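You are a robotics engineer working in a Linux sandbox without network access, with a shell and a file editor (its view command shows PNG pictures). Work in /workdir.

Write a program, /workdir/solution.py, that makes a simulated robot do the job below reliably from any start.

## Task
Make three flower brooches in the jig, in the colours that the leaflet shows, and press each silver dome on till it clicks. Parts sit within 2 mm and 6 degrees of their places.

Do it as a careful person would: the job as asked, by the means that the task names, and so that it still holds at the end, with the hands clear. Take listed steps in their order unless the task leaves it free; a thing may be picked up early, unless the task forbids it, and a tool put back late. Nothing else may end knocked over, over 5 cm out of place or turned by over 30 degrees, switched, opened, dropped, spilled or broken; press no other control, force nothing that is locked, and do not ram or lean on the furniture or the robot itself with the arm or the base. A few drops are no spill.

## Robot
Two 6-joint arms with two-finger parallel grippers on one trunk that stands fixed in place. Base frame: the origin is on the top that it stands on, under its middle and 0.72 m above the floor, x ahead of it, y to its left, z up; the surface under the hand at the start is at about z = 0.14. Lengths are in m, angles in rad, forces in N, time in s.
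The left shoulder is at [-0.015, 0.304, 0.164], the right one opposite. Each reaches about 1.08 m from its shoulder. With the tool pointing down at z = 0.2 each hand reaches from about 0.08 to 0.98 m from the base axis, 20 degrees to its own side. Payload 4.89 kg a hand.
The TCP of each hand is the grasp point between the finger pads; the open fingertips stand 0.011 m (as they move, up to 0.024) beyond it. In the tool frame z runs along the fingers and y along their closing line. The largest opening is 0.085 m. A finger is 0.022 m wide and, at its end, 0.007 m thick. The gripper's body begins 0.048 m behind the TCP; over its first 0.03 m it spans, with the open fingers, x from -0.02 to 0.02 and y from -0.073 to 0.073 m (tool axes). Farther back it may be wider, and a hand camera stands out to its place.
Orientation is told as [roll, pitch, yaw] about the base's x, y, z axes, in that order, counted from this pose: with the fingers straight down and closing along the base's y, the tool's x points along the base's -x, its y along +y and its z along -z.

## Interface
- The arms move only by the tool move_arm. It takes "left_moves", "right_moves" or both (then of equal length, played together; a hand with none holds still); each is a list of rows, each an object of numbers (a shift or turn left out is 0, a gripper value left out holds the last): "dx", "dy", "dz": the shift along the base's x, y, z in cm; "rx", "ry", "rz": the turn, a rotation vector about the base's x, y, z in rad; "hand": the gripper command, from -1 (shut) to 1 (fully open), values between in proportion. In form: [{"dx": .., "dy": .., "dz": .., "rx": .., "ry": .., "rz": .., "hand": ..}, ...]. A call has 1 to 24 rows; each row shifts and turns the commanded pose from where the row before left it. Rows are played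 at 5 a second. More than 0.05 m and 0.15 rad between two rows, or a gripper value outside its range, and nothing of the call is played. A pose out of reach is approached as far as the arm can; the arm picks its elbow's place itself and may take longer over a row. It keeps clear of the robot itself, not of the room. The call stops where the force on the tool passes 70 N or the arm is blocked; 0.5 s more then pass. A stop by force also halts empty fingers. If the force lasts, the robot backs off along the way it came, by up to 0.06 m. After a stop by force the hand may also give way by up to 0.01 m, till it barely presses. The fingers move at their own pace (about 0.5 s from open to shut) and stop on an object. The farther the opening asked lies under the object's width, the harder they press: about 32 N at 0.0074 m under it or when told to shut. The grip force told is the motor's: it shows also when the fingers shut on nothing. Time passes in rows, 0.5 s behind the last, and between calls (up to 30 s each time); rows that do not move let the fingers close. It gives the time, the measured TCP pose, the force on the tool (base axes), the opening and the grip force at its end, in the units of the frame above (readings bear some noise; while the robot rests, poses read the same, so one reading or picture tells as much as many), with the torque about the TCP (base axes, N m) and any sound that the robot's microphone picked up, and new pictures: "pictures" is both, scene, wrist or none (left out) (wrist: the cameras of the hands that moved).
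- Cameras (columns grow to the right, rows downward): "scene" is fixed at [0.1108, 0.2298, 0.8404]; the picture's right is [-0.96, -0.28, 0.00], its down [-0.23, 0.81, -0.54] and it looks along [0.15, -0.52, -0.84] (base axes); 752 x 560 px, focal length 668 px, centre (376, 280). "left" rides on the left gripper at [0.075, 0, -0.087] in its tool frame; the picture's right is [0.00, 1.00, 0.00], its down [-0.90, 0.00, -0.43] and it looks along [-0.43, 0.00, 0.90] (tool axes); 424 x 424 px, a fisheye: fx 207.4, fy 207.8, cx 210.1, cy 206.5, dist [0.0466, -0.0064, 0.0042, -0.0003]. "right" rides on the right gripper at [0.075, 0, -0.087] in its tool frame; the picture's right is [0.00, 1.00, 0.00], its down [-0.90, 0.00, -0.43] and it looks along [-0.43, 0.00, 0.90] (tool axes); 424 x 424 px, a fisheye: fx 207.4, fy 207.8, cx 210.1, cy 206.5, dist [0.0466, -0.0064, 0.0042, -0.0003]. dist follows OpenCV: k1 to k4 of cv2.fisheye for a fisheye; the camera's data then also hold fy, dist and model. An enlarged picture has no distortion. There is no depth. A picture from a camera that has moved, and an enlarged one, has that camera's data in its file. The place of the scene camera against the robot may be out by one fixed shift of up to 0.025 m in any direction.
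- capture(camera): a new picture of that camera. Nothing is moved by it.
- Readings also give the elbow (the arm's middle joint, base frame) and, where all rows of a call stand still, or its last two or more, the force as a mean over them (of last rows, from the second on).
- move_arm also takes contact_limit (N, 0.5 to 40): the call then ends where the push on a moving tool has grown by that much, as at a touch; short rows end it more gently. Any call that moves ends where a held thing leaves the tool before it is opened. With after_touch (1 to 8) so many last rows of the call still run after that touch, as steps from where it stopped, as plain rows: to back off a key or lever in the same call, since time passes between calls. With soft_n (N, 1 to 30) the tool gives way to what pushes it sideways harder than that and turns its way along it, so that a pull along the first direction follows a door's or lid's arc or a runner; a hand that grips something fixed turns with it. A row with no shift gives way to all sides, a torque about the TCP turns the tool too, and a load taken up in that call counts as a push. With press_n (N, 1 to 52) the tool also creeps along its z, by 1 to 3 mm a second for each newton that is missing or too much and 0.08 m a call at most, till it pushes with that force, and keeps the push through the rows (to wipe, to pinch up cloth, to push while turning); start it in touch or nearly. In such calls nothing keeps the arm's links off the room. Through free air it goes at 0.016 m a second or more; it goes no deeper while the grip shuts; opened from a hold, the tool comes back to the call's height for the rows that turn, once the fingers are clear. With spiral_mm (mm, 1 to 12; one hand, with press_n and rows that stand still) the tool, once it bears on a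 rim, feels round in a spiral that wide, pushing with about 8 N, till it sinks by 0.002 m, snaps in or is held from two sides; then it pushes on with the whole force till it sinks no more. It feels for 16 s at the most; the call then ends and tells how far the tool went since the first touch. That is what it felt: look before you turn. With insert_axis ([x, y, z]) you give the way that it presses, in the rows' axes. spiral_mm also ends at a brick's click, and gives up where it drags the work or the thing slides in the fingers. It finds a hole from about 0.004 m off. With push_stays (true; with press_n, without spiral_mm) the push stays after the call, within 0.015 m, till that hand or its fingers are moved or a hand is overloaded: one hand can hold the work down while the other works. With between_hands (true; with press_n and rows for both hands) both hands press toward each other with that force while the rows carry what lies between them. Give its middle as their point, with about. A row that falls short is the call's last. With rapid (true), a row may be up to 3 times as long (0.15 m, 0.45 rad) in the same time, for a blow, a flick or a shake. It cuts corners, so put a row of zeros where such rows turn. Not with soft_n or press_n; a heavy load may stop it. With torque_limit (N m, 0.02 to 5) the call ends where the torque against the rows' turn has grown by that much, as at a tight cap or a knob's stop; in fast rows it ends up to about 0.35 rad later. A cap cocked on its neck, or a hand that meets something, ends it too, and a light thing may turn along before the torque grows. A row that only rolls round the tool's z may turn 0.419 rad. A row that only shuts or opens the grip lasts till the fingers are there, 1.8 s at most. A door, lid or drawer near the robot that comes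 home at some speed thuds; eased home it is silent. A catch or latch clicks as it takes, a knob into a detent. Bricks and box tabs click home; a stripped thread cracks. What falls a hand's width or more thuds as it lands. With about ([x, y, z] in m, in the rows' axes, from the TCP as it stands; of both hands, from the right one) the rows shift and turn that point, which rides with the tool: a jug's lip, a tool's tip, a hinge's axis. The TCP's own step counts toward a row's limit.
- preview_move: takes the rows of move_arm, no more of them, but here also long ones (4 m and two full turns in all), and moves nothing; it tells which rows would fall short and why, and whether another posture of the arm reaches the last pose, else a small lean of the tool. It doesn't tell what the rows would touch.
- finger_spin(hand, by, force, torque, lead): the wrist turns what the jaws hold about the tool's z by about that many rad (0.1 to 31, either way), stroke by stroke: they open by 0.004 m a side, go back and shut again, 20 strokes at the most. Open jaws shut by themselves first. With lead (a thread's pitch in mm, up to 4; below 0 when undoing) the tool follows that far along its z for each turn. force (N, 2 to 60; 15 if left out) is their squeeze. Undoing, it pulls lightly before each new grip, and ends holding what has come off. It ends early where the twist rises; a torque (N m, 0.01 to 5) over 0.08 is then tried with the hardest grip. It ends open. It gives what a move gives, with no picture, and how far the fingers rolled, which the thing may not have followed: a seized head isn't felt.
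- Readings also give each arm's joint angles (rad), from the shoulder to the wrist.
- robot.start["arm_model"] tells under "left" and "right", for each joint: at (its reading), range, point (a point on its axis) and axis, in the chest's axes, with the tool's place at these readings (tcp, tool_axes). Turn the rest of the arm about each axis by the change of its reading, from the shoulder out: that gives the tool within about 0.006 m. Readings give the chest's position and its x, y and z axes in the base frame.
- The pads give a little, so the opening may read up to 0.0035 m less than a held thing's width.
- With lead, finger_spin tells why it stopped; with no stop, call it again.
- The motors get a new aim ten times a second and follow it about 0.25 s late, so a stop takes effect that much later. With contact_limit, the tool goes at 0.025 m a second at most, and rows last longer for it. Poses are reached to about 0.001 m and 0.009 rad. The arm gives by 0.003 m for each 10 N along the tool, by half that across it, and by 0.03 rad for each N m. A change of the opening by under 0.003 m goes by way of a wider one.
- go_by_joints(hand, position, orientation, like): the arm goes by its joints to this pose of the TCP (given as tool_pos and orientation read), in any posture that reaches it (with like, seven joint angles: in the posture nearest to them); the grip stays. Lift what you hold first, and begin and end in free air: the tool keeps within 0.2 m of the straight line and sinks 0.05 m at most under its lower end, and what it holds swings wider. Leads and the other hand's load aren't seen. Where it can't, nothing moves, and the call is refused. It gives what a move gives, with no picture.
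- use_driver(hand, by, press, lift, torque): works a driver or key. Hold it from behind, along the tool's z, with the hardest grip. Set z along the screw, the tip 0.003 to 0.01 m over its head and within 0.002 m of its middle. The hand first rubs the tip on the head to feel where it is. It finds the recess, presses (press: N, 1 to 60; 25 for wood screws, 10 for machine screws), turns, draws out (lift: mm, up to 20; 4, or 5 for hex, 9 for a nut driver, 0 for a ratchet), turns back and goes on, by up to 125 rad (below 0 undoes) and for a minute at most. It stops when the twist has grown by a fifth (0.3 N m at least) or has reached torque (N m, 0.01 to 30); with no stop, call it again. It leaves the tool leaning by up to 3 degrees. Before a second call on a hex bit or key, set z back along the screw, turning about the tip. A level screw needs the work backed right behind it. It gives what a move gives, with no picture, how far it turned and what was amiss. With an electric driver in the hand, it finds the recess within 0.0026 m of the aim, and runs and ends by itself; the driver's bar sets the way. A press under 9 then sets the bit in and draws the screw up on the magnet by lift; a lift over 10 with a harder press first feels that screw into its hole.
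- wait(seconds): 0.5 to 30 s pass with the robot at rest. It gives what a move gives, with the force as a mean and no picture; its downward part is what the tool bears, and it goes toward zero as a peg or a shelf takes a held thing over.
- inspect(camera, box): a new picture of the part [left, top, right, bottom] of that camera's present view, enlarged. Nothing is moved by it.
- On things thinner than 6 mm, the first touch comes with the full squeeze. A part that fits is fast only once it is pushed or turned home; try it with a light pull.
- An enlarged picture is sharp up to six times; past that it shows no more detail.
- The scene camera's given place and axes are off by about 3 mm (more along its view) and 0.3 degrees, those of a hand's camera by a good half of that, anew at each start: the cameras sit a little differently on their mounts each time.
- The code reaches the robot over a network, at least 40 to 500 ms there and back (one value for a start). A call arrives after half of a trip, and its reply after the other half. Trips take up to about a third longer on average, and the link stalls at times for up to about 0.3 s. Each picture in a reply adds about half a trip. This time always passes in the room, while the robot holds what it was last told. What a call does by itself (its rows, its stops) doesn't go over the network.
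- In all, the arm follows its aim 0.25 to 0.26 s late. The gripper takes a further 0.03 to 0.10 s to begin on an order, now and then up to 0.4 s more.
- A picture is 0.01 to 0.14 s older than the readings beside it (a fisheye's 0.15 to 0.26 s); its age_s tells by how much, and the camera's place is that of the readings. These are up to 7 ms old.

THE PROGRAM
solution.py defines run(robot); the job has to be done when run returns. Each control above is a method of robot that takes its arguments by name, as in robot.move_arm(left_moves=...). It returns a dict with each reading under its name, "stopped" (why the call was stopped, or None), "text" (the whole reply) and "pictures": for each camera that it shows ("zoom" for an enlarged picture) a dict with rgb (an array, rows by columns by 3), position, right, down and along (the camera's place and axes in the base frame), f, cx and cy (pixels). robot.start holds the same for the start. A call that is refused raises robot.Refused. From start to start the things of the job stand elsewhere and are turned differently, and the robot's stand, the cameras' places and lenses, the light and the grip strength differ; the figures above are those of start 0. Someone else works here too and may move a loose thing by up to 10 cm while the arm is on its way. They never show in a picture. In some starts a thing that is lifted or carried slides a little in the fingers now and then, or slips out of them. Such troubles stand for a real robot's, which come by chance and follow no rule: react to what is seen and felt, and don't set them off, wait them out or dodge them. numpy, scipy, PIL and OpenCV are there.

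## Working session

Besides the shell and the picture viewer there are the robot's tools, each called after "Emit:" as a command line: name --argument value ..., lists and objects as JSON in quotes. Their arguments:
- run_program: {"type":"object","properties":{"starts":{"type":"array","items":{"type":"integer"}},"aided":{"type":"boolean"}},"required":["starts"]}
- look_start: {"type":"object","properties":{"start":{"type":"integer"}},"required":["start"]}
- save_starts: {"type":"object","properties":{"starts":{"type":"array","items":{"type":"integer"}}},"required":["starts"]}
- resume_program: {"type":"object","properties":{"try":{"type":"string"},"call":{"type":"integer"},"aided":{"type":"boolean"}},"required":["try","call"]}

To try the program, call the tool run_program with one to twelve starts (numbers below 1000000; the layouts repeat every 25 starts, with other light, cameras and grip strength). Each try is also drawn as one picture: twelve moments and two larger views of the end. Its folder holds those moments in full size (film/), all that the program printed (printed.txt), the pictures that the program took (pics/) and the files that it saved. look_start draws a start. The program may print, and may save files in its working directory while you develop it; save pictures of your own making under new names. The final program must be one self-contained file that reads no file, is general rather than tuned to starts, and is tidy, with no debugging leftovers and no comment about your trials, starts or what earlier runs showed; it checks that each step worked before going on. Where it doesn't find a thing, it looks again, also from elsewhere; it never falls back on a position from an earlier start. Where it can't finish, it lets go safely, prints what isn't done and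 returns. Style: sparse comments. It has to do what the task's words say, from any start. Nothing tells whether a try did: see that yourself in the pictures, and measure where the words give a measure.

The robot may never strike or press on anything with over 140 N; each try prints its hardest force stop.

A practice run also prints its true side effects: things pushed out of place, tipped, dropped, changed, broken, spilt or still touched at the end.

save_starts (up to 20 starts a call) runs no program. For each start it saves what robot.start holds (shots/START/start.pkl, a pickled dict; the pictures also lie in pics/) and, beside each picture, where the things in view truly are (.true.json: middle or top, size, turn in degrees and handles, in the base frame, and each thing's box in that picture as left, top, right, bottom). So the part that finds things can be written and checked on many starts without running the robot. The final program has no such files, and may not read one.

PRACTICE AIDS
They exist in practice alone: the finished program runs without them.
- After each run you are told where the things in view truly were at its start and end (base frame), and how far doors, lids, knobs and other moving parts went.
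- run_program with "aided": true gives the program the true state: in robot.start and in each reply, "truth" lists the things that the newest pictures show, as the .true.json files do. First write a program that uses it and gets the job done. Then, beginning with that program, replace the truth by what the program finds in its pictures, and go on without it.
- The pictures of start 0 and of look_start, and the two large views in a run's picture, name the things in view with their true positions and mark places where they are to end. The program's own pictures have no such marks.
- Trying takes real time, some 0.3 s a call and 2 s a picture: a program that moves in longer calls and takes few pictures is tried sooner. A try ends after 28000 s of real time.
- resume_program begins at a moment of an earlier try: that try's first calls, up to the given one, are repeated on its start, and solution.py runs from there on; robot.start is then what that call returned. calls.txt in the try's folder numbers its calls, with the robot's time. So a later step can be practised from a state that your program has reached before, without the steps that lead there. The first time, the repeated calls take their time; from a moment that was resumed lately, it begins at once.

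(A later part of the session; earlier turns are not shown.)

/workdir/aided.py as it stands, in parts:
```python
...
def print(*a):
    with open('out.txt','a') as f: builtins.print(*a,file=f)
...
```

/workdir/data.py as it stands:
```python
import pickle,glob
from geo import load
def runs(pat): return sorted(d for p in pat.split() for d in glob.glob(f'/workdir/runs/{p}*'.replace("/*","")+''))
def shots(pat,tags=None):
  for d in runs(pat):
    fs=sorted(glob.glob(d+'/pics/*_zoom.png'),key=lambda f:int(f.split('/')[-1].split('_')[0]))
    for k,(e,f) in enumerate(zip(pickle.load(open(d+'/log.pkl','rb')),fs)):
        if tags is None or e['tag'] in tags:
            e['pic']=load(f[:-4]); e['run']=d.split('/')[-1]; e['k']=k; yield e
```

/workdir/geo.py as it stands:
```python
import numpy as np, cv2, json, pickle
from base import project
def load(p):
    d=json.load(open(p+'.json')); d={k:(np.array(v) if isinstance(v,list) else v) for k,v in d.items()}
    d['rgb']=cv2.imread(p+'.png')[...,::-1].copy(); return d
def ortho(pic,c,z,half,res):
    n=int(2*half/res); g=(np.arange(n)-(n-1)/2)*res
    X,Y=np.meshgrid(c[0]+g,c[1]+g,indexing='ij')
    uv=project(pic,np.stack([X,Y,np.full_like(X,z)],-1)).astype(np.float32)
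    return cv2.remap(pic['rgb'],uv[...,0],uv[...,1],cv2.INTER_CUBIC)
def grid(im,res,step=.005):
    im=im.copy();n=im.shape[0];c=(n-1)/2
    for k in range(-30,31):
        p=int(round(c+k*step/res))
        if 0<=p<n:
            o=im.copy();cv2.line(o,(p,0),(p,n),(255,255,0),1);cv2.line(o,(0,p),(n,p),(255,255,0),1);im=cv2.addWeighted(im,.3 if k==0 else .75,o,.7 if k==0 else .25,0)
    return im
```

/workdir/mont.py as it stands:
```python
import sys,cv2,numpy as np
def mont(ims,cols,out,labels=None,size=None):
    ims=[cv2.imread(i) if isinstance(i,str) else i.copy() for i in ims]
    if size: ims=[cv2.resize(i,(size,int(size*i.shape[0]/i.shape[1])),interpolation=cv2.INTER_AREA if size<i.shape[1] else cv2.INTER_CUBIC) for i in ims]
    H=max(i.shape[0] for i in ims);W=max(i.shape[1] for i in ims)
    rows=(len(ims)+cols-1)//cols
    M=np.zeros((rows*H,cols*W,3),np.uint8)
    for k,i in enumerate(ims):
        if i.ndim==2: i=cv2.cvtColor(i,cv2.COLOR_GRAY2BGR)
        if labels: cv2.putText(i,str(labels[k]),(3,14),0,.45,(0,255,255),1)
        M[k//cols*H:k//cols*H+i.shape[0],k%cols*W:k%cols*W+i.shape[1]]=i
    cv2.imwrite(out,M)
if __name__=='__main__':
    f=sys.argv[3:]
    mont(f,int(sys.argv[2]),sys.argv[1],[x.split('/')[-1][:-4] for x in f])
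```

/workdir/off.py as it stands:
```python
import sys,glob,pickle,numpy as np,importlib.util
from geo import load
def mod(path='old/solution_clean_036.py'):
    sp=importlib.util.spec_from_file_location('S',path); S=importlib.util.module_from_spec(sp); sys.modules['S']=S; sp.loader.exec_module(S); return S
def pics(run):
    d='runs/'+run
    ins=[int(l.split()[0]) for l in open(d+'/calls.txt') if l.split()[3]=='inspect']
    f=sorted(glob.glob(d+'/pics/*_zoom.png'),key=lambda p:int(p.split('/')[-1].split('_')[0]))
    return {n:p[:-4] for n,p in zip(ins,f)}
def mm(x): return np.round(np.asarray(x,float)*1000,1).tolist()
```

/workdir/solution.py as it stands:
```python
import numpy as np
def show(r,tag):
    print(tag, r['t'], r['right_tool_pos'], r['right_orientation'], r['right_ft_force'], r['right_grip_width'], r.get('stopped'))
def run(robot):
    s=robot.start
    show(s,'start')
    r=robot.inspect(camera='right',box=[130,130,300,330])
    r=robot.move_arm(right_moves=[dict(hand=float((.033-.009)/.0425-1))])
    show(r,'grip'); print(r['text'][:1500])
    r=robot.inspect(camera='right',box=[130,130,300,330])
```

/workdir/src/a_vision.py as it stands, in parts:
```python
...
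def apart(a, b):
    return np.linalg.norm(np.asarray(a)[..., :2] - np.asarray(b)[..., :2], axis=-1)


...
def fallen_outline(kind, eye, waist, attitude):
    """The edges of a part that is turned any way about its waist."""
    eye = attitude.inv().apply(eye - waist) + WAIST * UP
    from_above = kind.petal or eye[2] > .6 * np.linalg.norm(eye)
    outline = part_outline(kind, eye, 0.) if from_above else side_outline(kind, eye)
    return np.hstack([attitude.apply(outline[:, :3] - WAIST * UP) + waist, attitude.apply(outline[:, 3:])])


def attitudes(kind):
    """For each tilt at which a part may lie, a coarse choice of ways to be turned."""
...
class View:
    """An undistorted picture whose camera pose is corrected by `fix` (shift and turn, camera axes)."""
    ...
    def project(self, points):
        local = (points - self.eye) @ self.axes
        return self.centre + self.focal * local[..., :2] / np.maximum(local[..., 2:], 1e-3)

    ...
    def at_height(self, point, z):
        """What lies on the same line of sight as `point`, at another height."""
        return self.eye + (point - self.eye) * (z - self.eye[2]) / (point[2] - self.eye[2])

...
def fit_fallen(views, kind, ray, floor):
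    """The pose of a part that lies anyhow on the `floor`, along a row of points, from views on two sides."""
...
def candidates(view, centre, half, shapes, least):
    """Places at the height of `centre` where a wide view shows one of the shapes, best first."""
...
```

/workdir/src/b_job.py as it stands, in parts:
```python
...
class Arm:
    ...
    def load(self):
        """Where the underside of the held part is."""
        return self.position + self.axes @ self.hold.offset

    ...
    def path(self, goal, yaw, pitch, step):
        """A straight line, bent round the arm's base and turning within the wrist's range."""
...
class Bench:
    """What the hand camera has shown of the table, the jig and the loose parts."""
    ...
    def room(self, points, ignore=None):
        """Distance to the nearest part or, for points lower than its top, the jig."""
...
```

```bash
cd /workdir && cp old/solution_clean_036.py solution.py && ls runs/*/moves.txt | wc -l && ls -d runs/*/moves.txt | cut -d/ -f2 | cut -d_ -f1 | sort | uniq -c | tr '\n' ' '; cat > t31.py <<'EOF'
import glob,re,ast,numpy as np
E=[]
for f in sorted(glob.glob('runs/03[1-5]*/out.txt')+glob.glob('runs/02[5-9]*/out.txt')):
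    try: M={int(l.split()[0]):l for l in open(f.replace('out.txt','moves.txt'))}
    except Exception: continue
    for l in open(f):
        m=re.search(r'c(\d+) > seize \((-?\d+), (-?\d+), (\[.*?\])',l)
        if m:
            c=int(m[1]); g=np.array(ast.literal_eval(m[4])); seq=[]
            k=c+1
            while k in M and M[k].split()[1]=='go':
                seq.append((M[k].split()[2],np.array(ast.literal_eval(re.search(r'\[.*?\]',M[k])[0]))-g)); k+=1
            s=[e for w,e in seq if w=='settle']
            if s: E.append((f.split('/')[1],c,int(m[3]),s))
print(len(E)); n=np.array([len(e[3]) for e in E]); print(np.bincount(n))
z=np.array([e[3][-1][2] for e in E]); print(np.percentile(z,[0,1,5,50,95,99,100]))
for e in E:
    if len(e[3])==5 : print(e[0],e[1],e[2],[np.round(x,1).tolist() for x in e[3]])
EOF
python t31.py | head -50
```

```text
61
     12 015       8 016       4 017       4 018       4 019       4 020       1 022       8 023       4 024       4 025       1 028       3 032       4 033 138
[ 0 80 36 17  4  1]
[-0.7   -0.7   -0.515  0.     0.5    0.6    0.6  ]
033_start2406 423 0 [[-0.3, 0.0, 0.7], [-1.3, -0.2, 0.6], [1.0, 0.5, 0.1], [-0.3, 0.0, -1.1], [-0.4, -0.1, -0.4]]
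```

```bash
cd /workdir && cat > t32.py <<'EOF'
from off import *
import cv2,math,time
from mont import mont
S=mod(); P=pics('037_start8023'); fix,jig,yaw,sc=pickle.load(open('c8023.pkl','rb'))
b=S.Bench.__new__(S.Bench); b.jig,b.jig_yaw,b.stacks,b.parts=jig,yaw,[[],[],[]],[]
wide=S.View(load(P[157]),fix)
shapes=[S.fallen_outline(S.BACK,S.UP,np.zeros(3),a) for row in S.attitudes(S.BACK) for a in row]
G=S.candidates(wide,np.array([.33,-.18,.016]),.16,shapes,.25); print(mm(G))
ims=[]
for a,c in ((159,161),(163,165)):
    V=[S.View(load(P[n]),fix) for n in (a,c)]
    mid=np.array([V[0].eye[0]+.075-.03,(V[0].eye[1]+V[1].eye[1])/2,0]); g=G[np.argmin(S.apart(G,mid))]; print('guess',mm(g),mm(mid))
    ray=np.array([wide.at_height(g,z) for z in np.arange(.004,.046,.002)])
    t=time.time(); p=S.fit_fallen(V,S.BACK,ray,b.floor); print(mm(p.position),p.axis,p.score,time.time()-t, b.room(p.position*[1,1,0]))
    att=S.Rotation.align_vectors([p.axis],[S.UP])[0]
    for v in V:
        im=np.ascontiguousarray(v.picture['rgb'][...,::-1])
        for u in v.project(S.fallen_outline(S.BACK,v.eye,p.position+S.WAIST*p.axis,att)[:,:3]): cv2.circle(im,(int(u[0]),int(u[1])),2,(0,0,255),-1)
        ims.append(im)
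mont(ims,2,'v/a.png',size=560)
EOF
python t32.py
```

```text
[[337.0, -256.0, 16.0], [336.0, -180.0, 16.0], [336.0, -330.0, 16.0], [377.0, -24.0, 16.0], [307.0, -162.0, 16.0], [390.0, -258.0, 16.0], [357.0, -319.0, 16.0], [358.0, -170.0, 16.0], [181.0, -194.0, 16.0], [358.0, -195.0, 16.0], [366.0, -142.0, 16.0], [400.0, -283.0, 16.0], [181.0, -220.0, 16.0], [291.0, -220.0, 16.0], [303.0, -327.0, 16.0], [300.0, -294.0, 16.0], [377.0, -48.0, 16.0]]
guess [336.0, -180.0, 16.0] [334.2, -180.7, 0.0]
[337.3, -179.5, 7.6] [-0.334433   -0.25535929  0.90716382] 0.3683976397131199 10.494986295700073 -0.023780357336915345
guess [307.0, -162.0, 16.0] [308.1, -160.2, 0.0]
[323.1, -162.7, 33.3] [-0.90079684  0.2605893  -0.34735899] 0.25791756694696055 10.875890016555786 -0.017515574887819726
```

View /workdir/v/a.png

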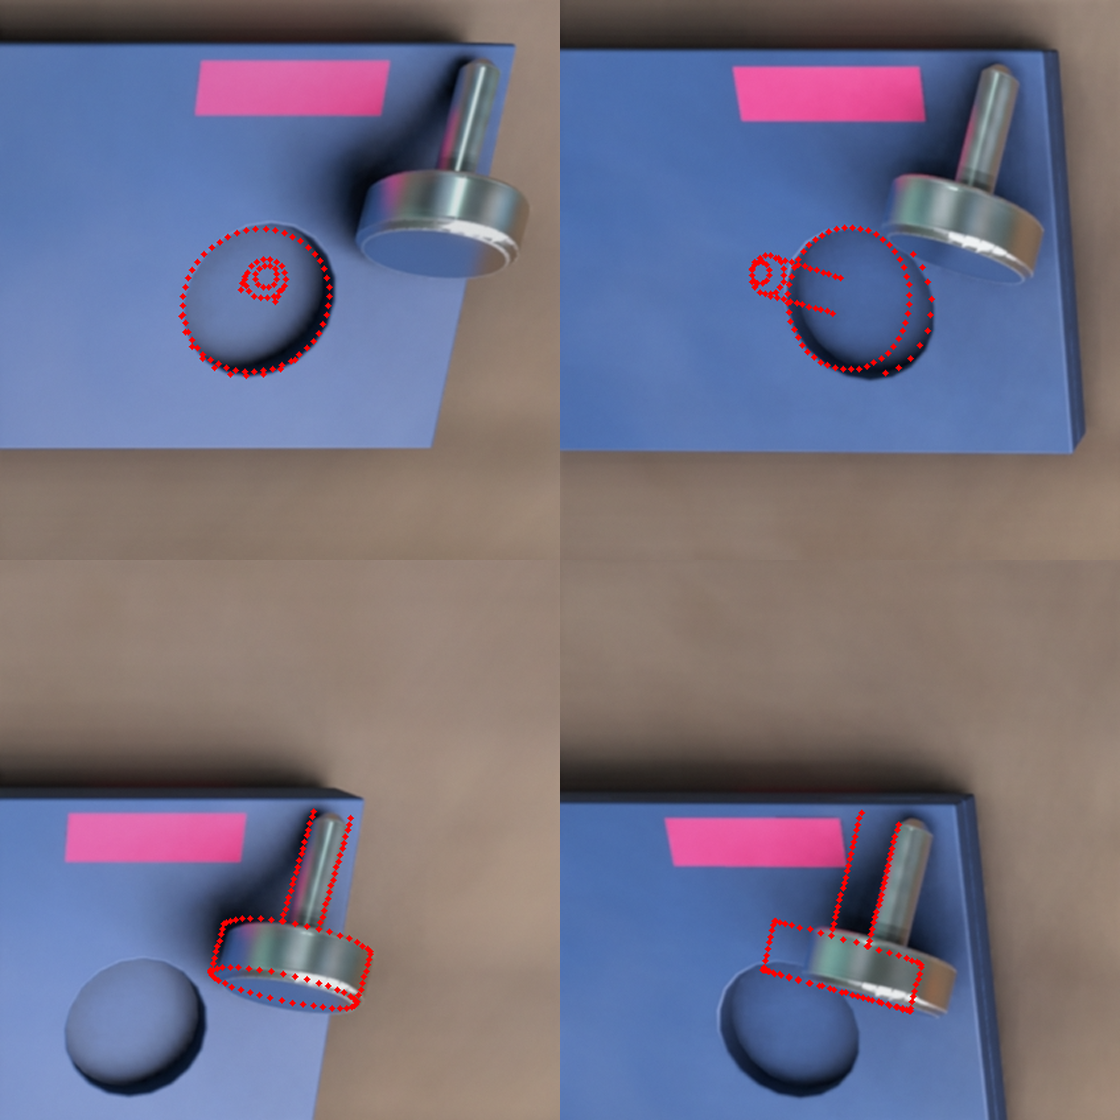

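```bash
cd /workdir && ls -la runs/*/fallen.pkl; python - <<'EOF'
import glob,pickle,sys
sys.path.insert(0,'.')
import numpy as np
from off import mm
n=0
for f in sorted(glob.glob('runs/*/fallen.pkl')):
    for d in pickle.load(open(f,'rb')):
        print(f.split('/')[1],d['kind'],mm(d['truth']),{k:v for k,v in d.get('t',{}).items() if k not in('box','centre','name','pixels')})
EOF
grep -l "find_fallen" runs/*/out.txt | tr '\n' ' '; nproc; ls -t t*.py | head -8
```

```text
-rw-r--r-- 1 agent agent 16193956 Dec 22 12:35 runs/019_start15/fallen.pkl
-rw-r--r-- 1 agent agent 16193956 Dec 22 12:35 runs/019_start21/fallen.pkl
-rw-r--r-- 1 agent agent 16193956 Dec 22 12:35 runs/019_start23/fallen.pkl
-rw-r--r-- 1 agent agent 16193956 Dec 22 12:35 runs/019_start3/fallen.pkl
019_start15 back [334.0, -181.0, 26.0] {'size': [0.024, 0.024, 0.031], 'yaw': 141.0, 'tilt': 0, 'foot_top_z': [0.01, 0.041]}
019_start15 dome [416.0, -271.0, 6.0] {'size': [0.018, 0.018, 0.013], 'yaw': -19.0, 'tilt': 0, 'foot_top_z': [0.0, 0.013]}
019_start15 dome [343.0, -138.0, 9.0] {'size': [0.018, 0.018, 0.013], 'yaw': -173.0, 'tilt': 90, 'foot_top_z': [-0.002, 0.019]}
019_start15 dome [392.0, -202.0, 7.0] {'size': [0.018, 0.018, 0.013], 'yaw': -25.0, 'tilt': 135, 'foot_top_z': [-0.005, 0.019]}
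019_start15 back [335.0, -254.0, 21.0] {'size': [0.024, 0.024, 0.031], 'yaw': -91.0, 'tilt': 128, 'foot_top_z': [0.0, 0.042]}
019_start15 back [374.0, -86.0, 12.0] {'size': [0.024, 0.024, 0.031], 'yaw': -165.0, 'tilt': 90, 'foot_top_z': [-0.005, 0.029]}
019_start15 none [292.8, -444.9, 4.0] {}
019_start15 none [332.6, -181.2, 12.0] {}
019_start15 none [332.6, -256.2, 12.0] {}
019_start15 none [332.6, -331.2, 12.0] {}
019_start21 dome [423.0, -112.0, 7.0] {'size': [0.018, 0.018, 0.013], 'yaw': 160.0, 'tilt': 135, 'foot_top_z': [-0.006, 0.02]}
019_start21 back [333.0, -229.0, 28.0] {'size': [0.024, 0.024, 0.031], 'yaw': -162.0, 'tilt': 90, 'foot_top_z': [0.011, 0.045]}
019_start21 back [346.0, -172.0, 24.0] {'size': [0.024, 0.024, 0.031], 'yaw': 89.0, 'tilt': 113, 'foot_top_z': [0.005, 0.043]}
019_start21 back [402.0, -260.0, 16.0] {'size': [0.024, 0.024, 0.031], 'yaw': 169.0, 'tilt': 0, 'foot_top_z': [0.0, 0.031]}
019_start21 dome [432.0, -119.0, 7.0] {'size': [0.018, 0.018, 0.013], 'yaw': -162.0, 'tilt': 135, 'foot_top_z': [-0.005, 0.019]}
019_start21 dome [409.0, -121.0, 7.0] {'size': [0.018, 0.018, 0.013], 'yaw': 143.0, 'tilt': 135, 'foot_top_z': [-0.005, 0.019]}
019_start21 none [235.7, -385.9, 4.0] {}
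019_start21 none [335.5, -180.3, 12.0] {}
019_start21 none [300.1, -255.3, 12.0] {}
019_start21 none [300.5, -180.3, 12.0] {}
019_start23 back [309.0, 9.0, 16.0] {'size': [0.024, 0.024, 0.031], 'yaw': -87.0, 'tilt': 0, 'foot_top_z': [0.0, 0.031]}
019_start23 dome [331.0, -180.0, 19.0] {'size': [0.018, 0.018, 0.013], 'yaw': 23.0, 'tilt': 90, 'foot_top_z': [0.008, 0.029]}
019_start23 back [373.0, -76.0, 17.0] {'size': [0.024, 0.024, 0.031], 'yaw': 40.0, 'tilt': 66, 'foot_top_z': [-0.005, 0.038]}
019_start23 dome [395.0, -238.0, 6.0] {'size': [0.018, 0.018, 0.013], 'yaw': 76.0, 'tilt': 0, 'foot_top_z': [0.0, 0.013]}
019_start23 dome [337.0, -254.0, 16.0] {'size': [0.018, 0.018, 0.013], 'yaw': -97.0, 'tilt': 180, 'foot_top_z': [0.01, 0.023]}
019_start23 back [400.0, -203.0, 16.0] {'size': [0.024, 0.024, 0.031], 'yaw': 111.0, 'tilt': 0, 'foot_top_z': [0.0, 0.031]}
019_start23 none [399.2, -284.1, 4.0] {}
019_start23 none [333.8, -331.5, 12.0] {}
019_start23 none [333.8, -181.5, 12.0] {}
019_start23 none [298.8, -256.5, 12.0] {}
019_start3 back [394.0, -285.0, 16.0] {'size': [0.024, 0.024, 0.031], 'yaw': 7.0, 'tilt': 0, 'foot_top_z': [0.0, 0.031]}
019_start3 dome [427.0, -376.0, 7.0] {'size': [0.018, 0.018, 0.013], 'yaw': -80.0, 'tilt': 135, 'foot_top_z': [-0.005, 0.019]}
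019_start3 dome [400.0, -258.0, 6.0] {'size': [0.018, 0.018, 0.013], 'yaw': 33.0, 'tilt': 180, 'foot_top_z': [0.0, 0.013]}
019_start3 dome [285.0, -364.0, 7.0] {'size': [0.018, 0.018, 0.013], 'yaw': 81.0, 'tilt': 136, 'foot_top_z': [-0.004, 0.019]}
019_start3 back [393.0, -295.0, 16.0] {'size': [0.024, 0.024, 0.031], 'yaw': 9.0, 'tilt': 0, 'foot_top_z': [0.0, 0.031]}
019_start3 back [312.0, -302.0, 32.0] {'size': [0.024, 0.024, 0.031], 'yaw': -145.0, 'tilt': 0, 'foot_top_z': [0.016, 0.047]}
019_start3 none [398.9, -436.1, 4.0] {}
019_start3 none [334.9, -429.6, 12.0] {}
019_start3 none [335.4, -279.6, 12.0] {}
019_start3 none [335.4, -279.6, 12.0] {}
runs/018_start15/out.txt runs/018_start2/out.txt runs/018_start21/out.txt runs/018_start7/out.txt runs/020_start15/out.txt runs/020_start2/out.txt runs/020_start21/out.txt runs/020_start7/out.txt runs/023_start208/out.txt runs/024_start15/out.txt runs/024_start2/out.txt runs/024_start21/out.txt runs/024_start7/out.txt runs/025_start13/out.txt runs/025_start2/out.txt runs/025_start21/out.txt runs/025_start7/out.txt 2
t32.py
t31.py
t30.py
t29.py
t28.py
t27.py
t26.py
t25.py
```

```bash
cd /workdir && grep -h "fallen #" runs/02[2-9]*/out.txt runs/03*/out.txt | wc -l; for f in runs/02[2-9]*/out.txt runs/03*/out.txt; do if grep -q "fallen #" $f; then echo "== $f"; grep -E "find_fallen|fallen #|DROP" $f | awk '{ $1=""; print}' | cut -c1-110 | grep -vE "s-?0\.[0-3]|s-" | head -40; fi; done | head -150
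```

```text
1972
== runs/023_start208/out.txt
 c225 > find_fallen ('large flower', 'pink', [510.6, 20.3])
 c233 fallen #74 large flower pink s0.91 [528.1, -30.0, -0.7] tilt 0 toward 78
 c233 < find_fallen 7
== runs/024_start15/out.txt
 c75 DROP mode 4 [331.8, -331.0, 91.4] #48
 c80 > find_fallen ('back', '', [331.8, -331.0])
 c88 fallen #51 back s0.69 [413.6, -318.4, -0.8] tilt 0 toward -125
 c88 < find_fallen 12
 c140 DROP mode 3 [319.0, -246.1, 88.9] #61
 c145 > find_fallen ('back', '', [319.0, -246.1])
 c153 fallen #64 back s0.63 [281.0, -225.4, -2.6] tilt 0 toward 142
 c153 < find_fallen 11
 c192 DROP mode 1 [333.6, -180.6, 89.1] #72
 c197 > find_fallen ('back', '', [333.6, -180.6])
 c205 fallen #75 back s0.61 [303.6, -170.7, 13.3] tilt 1 toward 9
 c205 < find_fallen 10
 c219 > find_fallen ('back', '', [190.0, -160.0])
 c227 fallen #79 back s0.72 [189.3, -159.9, -3.1] tilt 0 toward 48
 c227 < find_fallen 10
 c314 > find_fallen ('large flower', 'pink', [444.3, -56.3])
 c322 fallen #96 large flower pink s0.85 [441.8, -54.8, -1.0] tilt 0 toward 175
 c322 < find_fallen 7
 c343 > find_fallen ('large flower', 'pink', [337.4, -173.7])
 c351 fallen #102 large flower pink s0.82 [375.9, -81.4, -1.1] tilt 1 toward -100
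 c351 < find_fallen 7
 c482 DROP mode 4 [331.9, -332.2, 82.2] #124
 c488 > find_fallen ('dome', '', [331.8, -332.2])
 c496 fallen #127 dome s0.43 [336.2, -270.8, 2.0] tilt 47 toward 88
 c500 fallen #129 dome s0.62 [390.8, -368.0, -0.6] tilt 9 toward -110
 c500 < find_fallen 3
 c540 DROP mode 2 [334.5, -256.4, 80.4] #137
 c546 > find_fallen ('dome', '', [334.5, -256.4])
 c554 fallen #140 dome s0.44 [338.1, -195.7, 4.2] tilt 48 toward 98
 c566 fallen #146 dome s0.53 [268.0, -214.3, 1.5] tilt 0 toward -166
 c566 < find_fallen 2
 c602 DROP mode 3 [330.5, -165.9, 82.5] #154
 c608 > find_fallen ('dome', '', [330.5, -165.9])
 c624 fallen #161 dome s0.64 [326.9, -131.3, -2.5] tilt 1 toward -50
 c624 < find_fallen 1
== runs/024_start2/out.txt
 c80 DROP mode 3 [334.7, -399.6, 89.4] #56
 c83 > find_fallen ('back', '', [334.7, -399.6])
 c91 fallen #58 back s0.47 [331.0, -352.9, 17.7] tilt 132 toward -38
 c95 fallen #60 back s0.66 [326.7, -305.2, 15.4] tilt 0 toward 135
 c95 < find_fallen 12
 c113 > find_fallen ('back', '', [250.0, -190.0])
 c121 fallen #64 back s0.60 [250.8, -190.2, -1.6] tilt 1 toward 137
 c121 < find_fallen 12
 c157 > find_fallen ('back', '', [138.7, -175.7])
 c165 fallen #73 back s0.64 [149.7, -156.7, -0.4] tilt 0 toward 123
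 c165 < find_fallen 11
 c179 DROP mode 4 [317.5, -303.9, 91.5] #77
 c182 > find_fallen ('back', '', [317.5, -303.9])
 c190 fallen #79 back s0.40 [335.4, -278.9, 9.1] tilt 24 toward -139
 c194 fallen #81 back s0.40 [331.2, -352.4, 16.9] tilt 123 toward -49
 c198 fallen #83 back s0.66 [296.5, -267.5, 15.4] tilt 0 toward 91
 c198 < find_fallen 11
 c216 > find_fallen ('back', '', [250.0, -190.0])
 c224 fallen #87 back s0.63 [251.1, -189.5, -1.6] tilt 1 toward 129
 c224 < find_fallen 11
 c235 > find_fallen ('back', '', [249.8, -188.0])
 c243 fallen #92 back s0.43 [334.8, -281.3, 9.2] tilt 20 toward 131
 c251 fallen #96 back s0.43 [226.0, -175.0, 9.2] tilt 112 toward 151
 c307 < find_fallen 11
 c321 > find_fallen ('back', '', [240.0, -160.0])
 c329 fallen #128 back s0.62 [241.9, -139.1, -0.8] tilt 1 toward 154
 c329 < find_fallen 11
 c364 DROP mode 3 [316.2, -262.4, 91.9] #136
 c369 > find_fallen ('back', '', [316.2, -262.4])
 c377 fallen #139 back s0.64 [289.6, -226.5, -0.3] tilt 1 toward 154
 c377 < find_fallen 10
 c467 > find_fallen ('large flower', 'orange', [350.0, -301.0])
 c475 fallen #154 large flower orange s0.76 [372.3, -281.6, 9.5] tilt 22 toward -1
 c475 < find_fallen 8
 c492 > find_fallen ('large flower', 'orange', [310.0, -140.0])
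 c500 fallen #158 large flower orange s0.72 [311.7, -140.5, -2.0] tilt 3 toward -155
 c500 < find_fallen 8
 c541 > find_fallen ('large flower', 'pink', [331.4, -271.2])
 c549 fallen #168 large flower pink s0.83 [333.1, -159.0, -0.0] tilt 1 toward 154
 c549 < find_fallen 7
== runs/024_start21/out.txt
 c76 > find_fallen ('back', '', [400.3, -287.1])
 c84 fallen #52 back s0.63 [401.2, -287.7, -2.7] tilt 1 toward 77
 c84 < find_fallen 12
 c98 DROP mode 4 [334.1, -330.6, 91.5] #56
 c103 > find_fallen ('back', '', [334.1, -330.6])
 c111 fallen #59 back s0.47 [333.6, -331.5, 13.6] tilt 132 toward 45
 c115 fallen #61 back s0.47 [334.0, -253.2, 15.8] tilt 134 toward -55
 c119 fallen #63 back s0.65 [394.8, -305.7, -1.5] tilt 1 toward 74
 c119 < find_fallen 12
 c173 DROP mode 0 [300.4, -230.4, 90.3] #73
 c176 > find_fallen ('back', '', [300.4, -230.4])
 c184 fallen #75 back s0.50 [333.2, -256.7, 15.7] tilt 133 toward 33
 c188 fallen #77 back s0.44 [332.5, -182.2, 15.7] tilt 126 toward 33
 c192 fallen #79 back s0.64 [245.1, -183.5, -2.1] tilt 1 toward 103
 c192 < find_fallen 11
 c227 DROP mode 4 [346.9, -233.4, 89.1] #87
 c230 > find_fallen ('back', '', [346.9, -233.5])
 c238 fallen #89 back s0.42 [332.6, -181.1, 15.4] tilt 126 toward 28
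 c242 fallen #91 back s0.58 [404.8, -305.3, -3.6] tilt 1 toward 149
 c242 < find_fallen 10
 c470 DROP mode 0 [333.7, -331.3, 81.6] #127
 c476 > find_fallen ('dome', '', [333.7, -331.3])
 c484 fallen #130 dome s0.42 [340.9, -262.1, 1.2] tilt 1 toward 175
 c488 fallen #132 dome s0.40 [338.9, -322.7, 19.9] tilt 42 toward -101
 c492 fallen #134 dome s0.42 [340.9, -195.6, 4.5] tilt 53 toward 104
 c500 fallen #138 dome s0.64 [381.7, -264.5, -1.4] tilt 5 toward 153
 c500 < find_fallen 3
 c551 DROP mode 2 [336.2, -254.7, 79.2] #148
 c557 > find_fallen ('dome', '', [336.2, -254.7])
 c565 fallen #151 dome s0.42 [341.9, -195.0, 3.4] tilt 52 toward 104
 c581 fallen #159 dome s0.51 [305.7, -154.8, 15.8] tilt 98 toward -180
 c581 < find_fallen 2
 c599 > find_fallen ('dome', '', [305.7, -154.8])
 c614 fallen #166 dome s0.49 [306.5, -155.5, 14.1] tilt 98 toward 180
 c614 < find_fallen 2
 c623 > find_fallen ('dome', '', [306.5, -155.5])
 c638 fallen #173 dome s0.50 [307.1, -156.9, 14.8] tilt 98 toward -180
 c638 < find_fallen 2
 c647 > find_fallen ('dome', '', [307.1, -156.9])
 c662 fallen #180 dome s0.40 [348.0, -162.9, 23.0] tilt 40 toward -118
== runs/024_start7/out.txt
 c87 > find_fallen ('back', '', [465.1, -329.1])
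 c95 fallen #51 back s0.64 [455.9, -304.2, -2.1] tilt 0 toward 49
 c95 < find_fallen 12
 c109 DROP mode 3 [334.3, -280.1, 90.9] #55
 c114 > find_fallen ('back', '', [334.3, -280.1])
 c126 fallen #60 back s0.40 [332.0, -200.2, 15.9] tilt 128 toward -49
 c162 fallen #78 back s0.51 [408.7, -292.1, 12.2] tilt 116 toward 13
 c190 < find_fallen 12
 c205 > find_fallen ('back', '', [400.0, -10.0])
 c213 fallen #96 back s0.67 [397.3, -15.6, -4.2] tilt 1 toward 160
 c213 < find_fallen 12
 c249 DROP mode 3 [320.1, -192.7, 89.6] #104
 c254 > find_fallen ('back', '', [320.1, -192.7])
 c262 fallen #107 back s0.66 [280.9, -172.5, -3.2] tilt 0 toward 70
 c262 < find_fallen 11
 c312 DROP mode 1 [333.9, -128.2, 90.2] #117
 c317 > find_fallen ('back', '', [333.9, -128.2])
 c349 fallen #132 back s0.55 [347.6, -68.7, 11.1] tilt 112 toward 90
 c377 < find_fallen 10
 c391 > find_fallen ('back', '', [380.0, 10.0])
 c399 fallen #150 back s0.62 [374.3, 5.2, -2.6] tilt 0 toward -153
 c399 < find_fallen 10
 c618 DROP mode 4 [302.7, -260.5, 80.8] #186
 c621 > find_fallen ('dome', '', [302.7, -260.5])
 c629 fallen #188 dome s0.44 [339.7, -143.4, 4.2] tilt 50 toward 98
 c633 fallen #190 dome s0.48 [316.6, -209.7, 17.1] tilt 46 toward 18
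 c637 fallen #192 dome s0.44 [304.6, -303.0, 12.9] tilt 98 toward 179
```

```bash
cd /workdir && cat > fset.py <<'EOF'
"""collect fallen-part examples: (kind, wide, views, fix, jig, waist, axis)"""
from off import *
import math,re
from data import shots
S=mod()
D=[]
def slim(p): return {k:p[k] for k in ('rgb','position','right','down','along','f','cx','cy')}
for r in ('020','024','025','018'):
  for d in sorted(glob.glob('runs/%s_*'%r)):
    L=pickle.load(open(d+'/log.pkl','rb'))
    fs=sorted(glob.glob(d+'/pics/*_zoom.png'),key=lambda f:int(f.split('/')[-1].split('_')[0]))
    m=re.search(r'< find_jig \(True, \[(.*?)\], (?:np.float64\()?(-?[\d.e-]+)',open(d+'/out.txt').read())
    jig=np.array(eval(m[1]))/1000; jy=float(m[2])
    for k,e in enumerate(L):
        if 'fallen' in e and len(e['fallen'])==6:
            kind,ray,pos,axis,yaw,score=e['fallen']
            if kind in('back','dome') and score>.45 and axis[2]<.9:
                w=max(j for j in range(k) if L[j]['tag']=='find_fallen' and L[j]['pos'][2]>.19) if any(L[j]['tag']=='find_fallen' and L[j]['pos'][2]>.19 for j in range(k)) else None
                if w is None: continue
                D.append(dict(name=d[5:]+'#%d'%k,kind=kind,pics=[slim(load(fs[j][:-4])) for j in (w,k,k+1)],fix=e['fix'],jig=jig,jy=jy,waist=pos+S.WAIST*axis,axis=axis,score=score,ray=ray))
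print(len(D)); pickle.dump(D,open('fset_a.pkl','wb'))
import cv2
from mont import mont
ims=[]
for d in D:
    v=S.View(d['pics'][1],d['fix']); im=np.ascontiguousarray(v.picture['rgb'][...,::-1]); kind=S.BACK if d['kind']=='back' else S.DOME
    att=S.Rotation.align_vectors([d['axis']],[S.UP])[0]
    for u in v.project(S.fallen_outline(kind,v.eye,d['waist'],att)[:,:3]): cv2.circle(im,(int(u[0]),int(u[1])),2,(0,0,255),-1)
    ims.append(im)
mont(ims,8,'v/a.png',['%d %.2f'%(i,d['score']) for i,d in enumerate(D)],size=160)
EOF
python fset.py; grep -m1 "find_jig (" runs/024_start7/out.txt
```

```text
  44.2 c57 < find_jig (True, [326.8, -203.9, 0.0], np.float64(0.0019), [0.7, 0.9, -3.4, -0.4, 1.4, -0.2], ['b', 'b', 'b', 'd', 'd', 'd', 'lg', 'lo', 'lp', 'sr', 'sw', 'sy'])Traceback (most recent call last):
  File "/workdir/fset.py", line 20, in <module>
    D.append(dict(name=d[5:]+'#%d'%k,kind=kind,pics=[slim(load(fs[j][:-4])) for j in (w,k,k+1)],fix=e['fix'],jig=jig,jy=jy,waist=pos+S.WAIST*axis,axis=axis,score=score,ray=ray))
                                                               ~~^^^
IndexError: list index out of range
```

```bash
cd /workdir && sed -i "s/if w is None: continue/if w is None or k+1>=len(fs): continue/" fset.py && python fset.py; for d in runs/018_* runs/020_* runs/024_* runs/025_*; do echo $d $(ls $d/pics/*_zoom.png | wc -l) $(python -c "import pickle;print(len(pickle.load(open('$d/log.pkl','rb'))))"); done
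```

```text
128
runs/018_start15 0 272
runs/018_start2 0 316
runs/018_start21 0 237
runs/018_start7 0 241
runs/020_start15 241 241
runs/020_start2 319 319
runs/020_start21 313 313
runs/020_start7 140 140
runs/024_start15 170 170
runs/024_start2 612 612
runs/024_start21 1135 1135
runs/024_start7 310 310
runs/025_start13 611 611
runs/025_start2 225 225
runs/025_start21 2518 2518
runs/025_start7 1437 1437ls: cannot access 'runs/018_start15/pics/*_zoom.png': No such file or directory
ls: cannot access 'runs/018_start2/pics/*_zoom.png': No such file or directory
ls: cannot access 'runs/018_start21/pics/*_zoom.png': No such file or directory
ls: cannot access 'runs/018_start7/pics/*_zoom.png': No such file or directory
```

View /workdir/v/a.png

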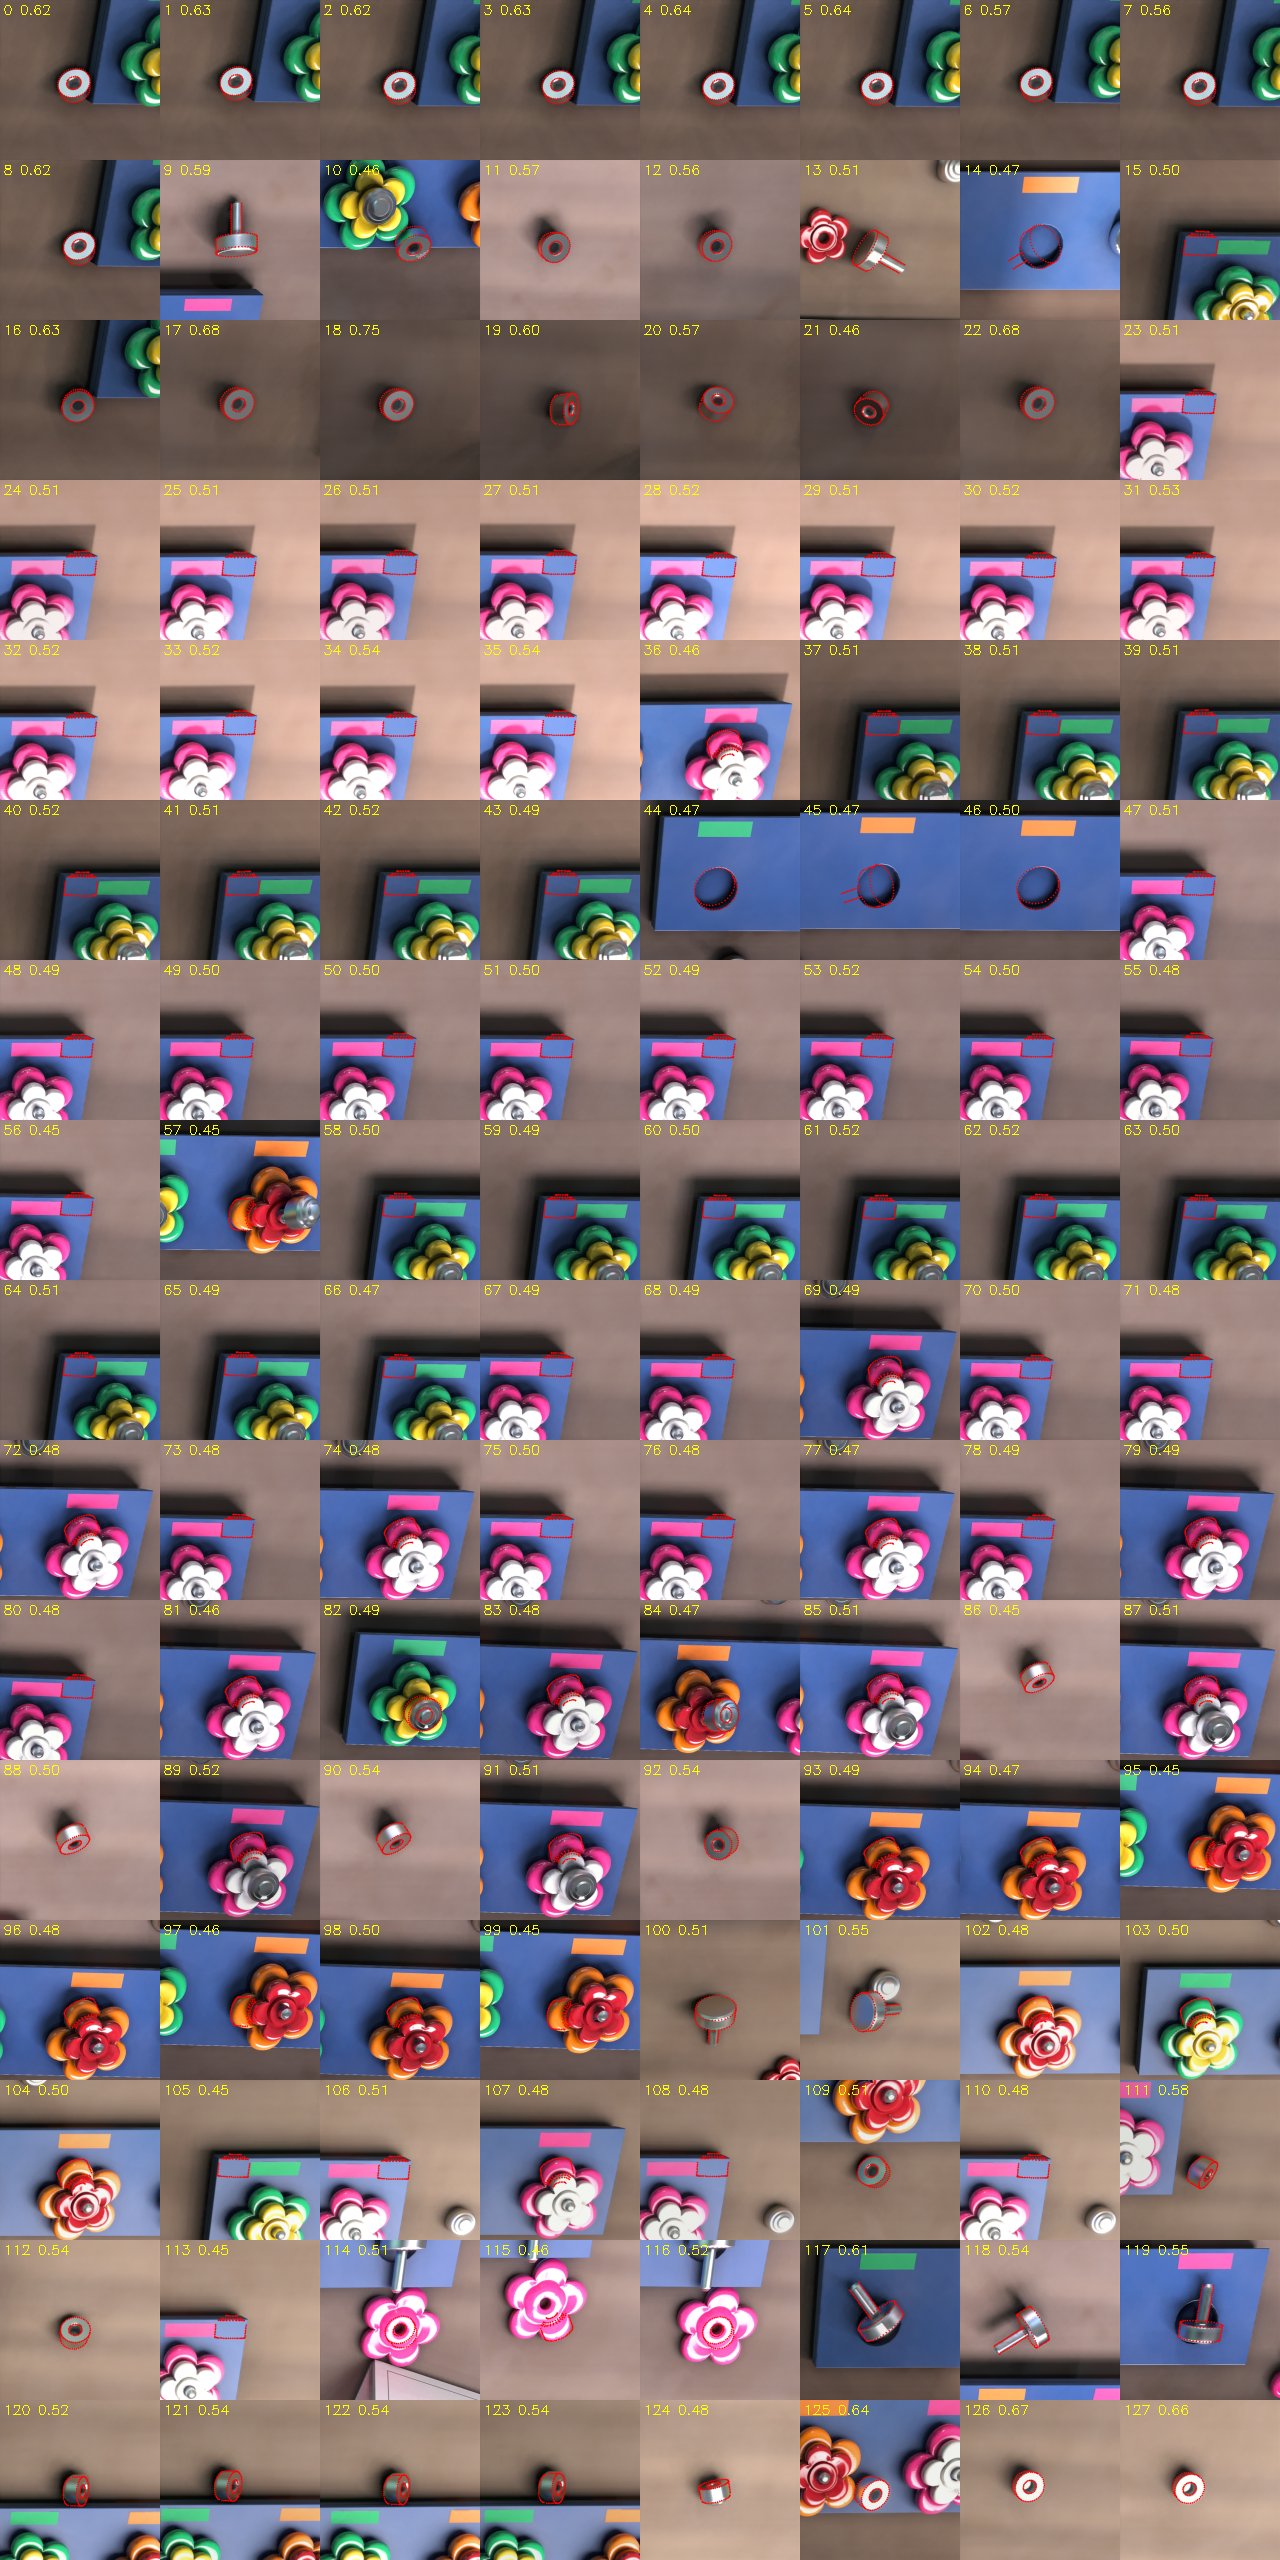

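```bash
cd /workdir && cat > fset2.py <<'EOF'
from off import *
S=mod(); A=pickle.load(open('fset_a.pkl','rb')); D=[]
def slim(p): return {k:p[k] for k in ('rgb','position','right','down','along','f','cx','cy')}
for i in (9,13,100,101,117,118,119, 0,10,11,16,19,20,21,86,92,109,111,112,120,124,125): d=A[i]; d['pos']=True; d['name']='A%d'%i; D.append(d)
for i in (14,44,45,46, 15,23,36,47,57,69,93,95,102,103,105,114): d=A[i]; d['pos']=False; d['name']='A%d'%i; D.append(d)
for f in sorted(glob.glob('runs/*/fallen.pkl')):
    for i,d in enumerate(pickle.load(open(f,'rb'))):
        if d['kind']!='none' and (d['t']['tilt']>5 or d['truth'][2]>.02):
            D.append(dict(name=f.split('/')[1][9:]+'_%d'%i,kind=d['kind'],pics=[slim(p) for p in d['pics']],fix=d['fix'],jig=d['jig'],jy=0.,middle=d['truth'],tilt=d['t']['tilt'],pos=True))
P=pics('037_start8023'); fix,jig,yaw,sc=pickle.load(open('c8023.pkl','rb'))
D.append(dict(name='8023',kind='back',pics=[slim(load(P[n])) for n in (157,163,165)],fix=fix,jig=jig,jy=yaw,middle=np.array([.31,-.155,.024]),tilt=112,pos=True))
for d in D:
    kind=S.BACK if d['kind']=='back' else S.DOME
    if 'middle' not in d:
        d['middle']=d['waist']+d['axis']*(.011 if kind is S.BACK else .002); d['tilt']=np.degrees(np.arccos(d['axis'][2]))
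    wide=S.View(d['pics'][0],d['fix'])
    shapes=[S.fallen_outline(kind,S.UP,np.zeros(3),a) for row in S.attitudes(kind) for a in row]
    c=np.array([wide.eye[0],wide.eye[1],.016]); G=S.candidates(wide,c,.2,shapes,.25)
    m=wide.at_height(d['middle'],.016); k=np.argmin(S.apart(G,m)); d['guess']=G[k]
    print(d['name'],d['kind'],d['pos'],'tilt %.0f'%d['tilt'],mm(d['middle']),'rank',k,'of',len(G),'off middle',mm(S.apart(G[k],m)),'off waist',mm(S.apart(G[k],wide.at_height(d['waist'],.016))) if 'waist' in d else '')
pickle.dump(D,open('fset.pkl','wb'))
EOF
python fset2.py
```

```text
A9 back True tilt 116 [255.4, -165.7, 7.6] rank 6 of 18 off middle 9.2 off waist 0.8
A13 back True tilt 91 [474.9, -191.7, 11.0] rank 4 of 24 off middle 12.0 off waist 1.8
A100 back True tilt 116 [422.3, -289.0, 5.4] rank 17 of 28 off middle 13.9 off waist 6.1
A101 back True tilt 112 [347.6, -54.4, 5.2] rank 13 of 26 off middle 12.3 off waist 17.8
A117 back True tilt 95 [322.6, -438.8, 21.4] rank 2 of 20 off middle 15.5 off waist 4.3
A118 back True tilt 91 [265.9, -248.8, 10.4] rank 5 of 21 off middle 12.9 off waist 2.1
A119 back True tilt 90 [328.1, -178.7, 21.1] rank 3 of 19 off middle 11.6 off waist 0.4
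A0 dome True tilt 138 [350.4, -473.6, 6.8] rank 9 of 23 off middle 13.1 off waist 14.7
A10 dome True tilt 154 [357.3, -303.0, 22.2] rank 3 of 17 off middle 5.0 off waist 3.8
A11 dome True tilt 177 [217.9, -184.8, 2.4] rank 0 of 21 off middle 0.7 off waist 0.6
A16 dome True tilt 163 [364.7, -472.6, 5.6] rank 0 of 23 off middle 4.3 off waist 3.1
A19 dome True tilt 136 [482.3, -594.2, 7.2] rank 0 of 16 off middle 5.0 off waist 6.1
A20 dome True tilt 136 [326.2, -539.7, 7.0] rank 0 of 19 off middle 1.9 off waist 0.8
A21 dome True tilt 136 [494.4, -613.8, 7.4] rank 0 of 14 off middle 0.9 off waist 2.3
A86 dome True tilt 135 [240.4, -135.7, 5.3] rank 0 of 15 off middle 3.5 off waist 2.4
A92 dome True tilt 135 [227.0, -159.8, 5.1] rank 0 of 15 off middle 5.5 off waist 4.4
A109 dome True tilt 135 [380.7, -194.9, 4.6] rank 5 of 19 off middle 5.7 off waist 4.5
A111 dome True tilt 134 [348.3, -75.6, 4.2] rank 8 of 19 off middle 6.9 off waist 8.5
A112 dome True tilt 136 [360.0, -39.9, 2.4] rank 7 of 14 off middle 9.5 off waist 8.3
A120 dome True tilt 132 [285.3, -252.8, 4.1] rank 10 of 18 off middle 5.3 off waist 6.1
A124 dome True tilt 90 [259.4, -20.6, 6.2] rank 8 of 15 off middle 8.3 off waist 6.7
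A125 dome True tilt 162 [345.5, -172.6, 21.7] rank 0 of 18 off middle 3.1 off waist 2.3
A14 back False tilt 132 [340.2, -360.0, 7.4] rank 2 of 24 off middle 8.6 off waist 0.5
A44 back False tilt 132 [341.8, -323.5, 3.1] rank 0 of 23 off middle 9.1 off waist 1.4
A45 back False tilt 134 [340.4, -262.4, 5.1] rank 1 of 23 off middle 10.5 off waist 1.4
A46 back False tilt 133 [342.7, -250.5, 5.2] rank 1 of 18 off middle 8.0 off waist 0.6
A15 dome False tilt 98 [297.4, -455.3, 15.4] rank 2 of 21 off middle 3.1 off waist 1.2
A23 dome False tilt 98 [297.8, -254.9, 14.8] rank 1 of 28 off middle 2.7 off waist 0.9
A36 dome False tilt 39 [318.0, -289.0, 24.7] rank 13 of 33 off middle 7.2 off waist 6.7
A47 dome False tilt 98 [299.3, -154.8, 14.9] rank 5 of 19 off middle 2.3 off waist 0.4
A57 dome False tilt 41 [340.5, -274.9, 20.8] rank 5 of 17 off middle 4.3 off waist 3.5
A69 dome False tilt 43 [323.0, -190.3, 23.8] rank 8 of 14 off middle 3.0 off waist 1.6
A93 dome False tilt 49 [327.3, -269.9, 22.1] rank 9 of 16 off middle 3.3 off waist 1.9
A95 dome False tilt 48 [346.6, -275.8, 7.8] rank 3 of 16 off middle 8.8 off waist 7.6
A102 dome False tilt 46 [321.1, -208.2, 21.5] rank 2 of 19 off middle 2.6 off waist 0.9
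A103 dome False tilt 44 [320.3, -281.9, 21.7] rank 4 of 19 off middle 3.1 off waist 2.0
A105 dome False tilt 98 [298.6, -303.4, 11.8] rank 3 of 18 off middle 3.4 off waist 2.6
A114 dome False tilt 134 [389.5, -165.7, 2.7] rank 0 of 17 off middle 1.9 off waist 1.2
15_0 back True tilt 0 [334.0, -181.0, 26.0] rank 2 of 26 off middle 0.8 off waist 
15_2 dome True tilt 90 [343.0, -138.0, 9.0] rank 5 of 19 off middle 3.3 off waist 
15_3 dome True tilt 135 [392.0, -202.0, 7.0] rank 9 of 20 off middle 2.8 off waist 
15_4 back True tilt 128 [335.0, -254.0, 21.0] rank 11 of 28 off middle 9.0 off waist 
15_5 back True tilt 90 [374.0, -86.0, 12.0] rank 3 of 29 off middle 12.5 off waist 
21_0 dome True tilt 135 [423.0, -112.0, 7.0] rank 6 of 24 off middle 3.3 off waist 
21_1 back True tilt 90 [333.0, -229.0, 28.0] rank 5 of 28 off middle 11.4 off waist 
21_2 back True tilt 113 [346.0, -172.0, 24.0] rank 1 of 19 off middle 10.9 off waist 
21_4 dome True tilt 135 [432.0, -119.0, 7.0] rank 2 of 21 off middle 1.7 off waist 
21_5 dome True tilt 135 [409.0, -121.0, 7.0] rank 4 of 26 off middle 8.8 off waist 
23_1 dome True tilt 90 [331.0, -180.0, 19.0] rank 0 of 24 off middle 6.6 off waist 
23_2 back True tilt 66 [373.0, -76.0, 17.0] rank 7 of 31 off middle 13.4 off waist 
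23_4 dome True tilt 180 [337.0, -254.0, 16.0] rank 0 of 21 off middle 1.2 off waist 
3_1 dome True tilt 135 [427.0, -376.0, 7.0] rank 0 of 29 off middle 3.5 off waist 
3_2 dome True tilt 180 [400.0, -258.0, 6.0] rank 1 of 26 off middle 0.8 off waist 
3_3 dome True tilt 136 [285.0, -364.0, 7.0] rank 17 of 23 off middle 6.2 off waist 
3_5 back True tilt 0 [312.0, -302.0, 32.0] rank 3 of 38 off middle 4.7 off waist 
8023 back True tilt 112 [310.0, -155.0, 24.0] rank 5 of 19 off middle 8.3 off waist 
```

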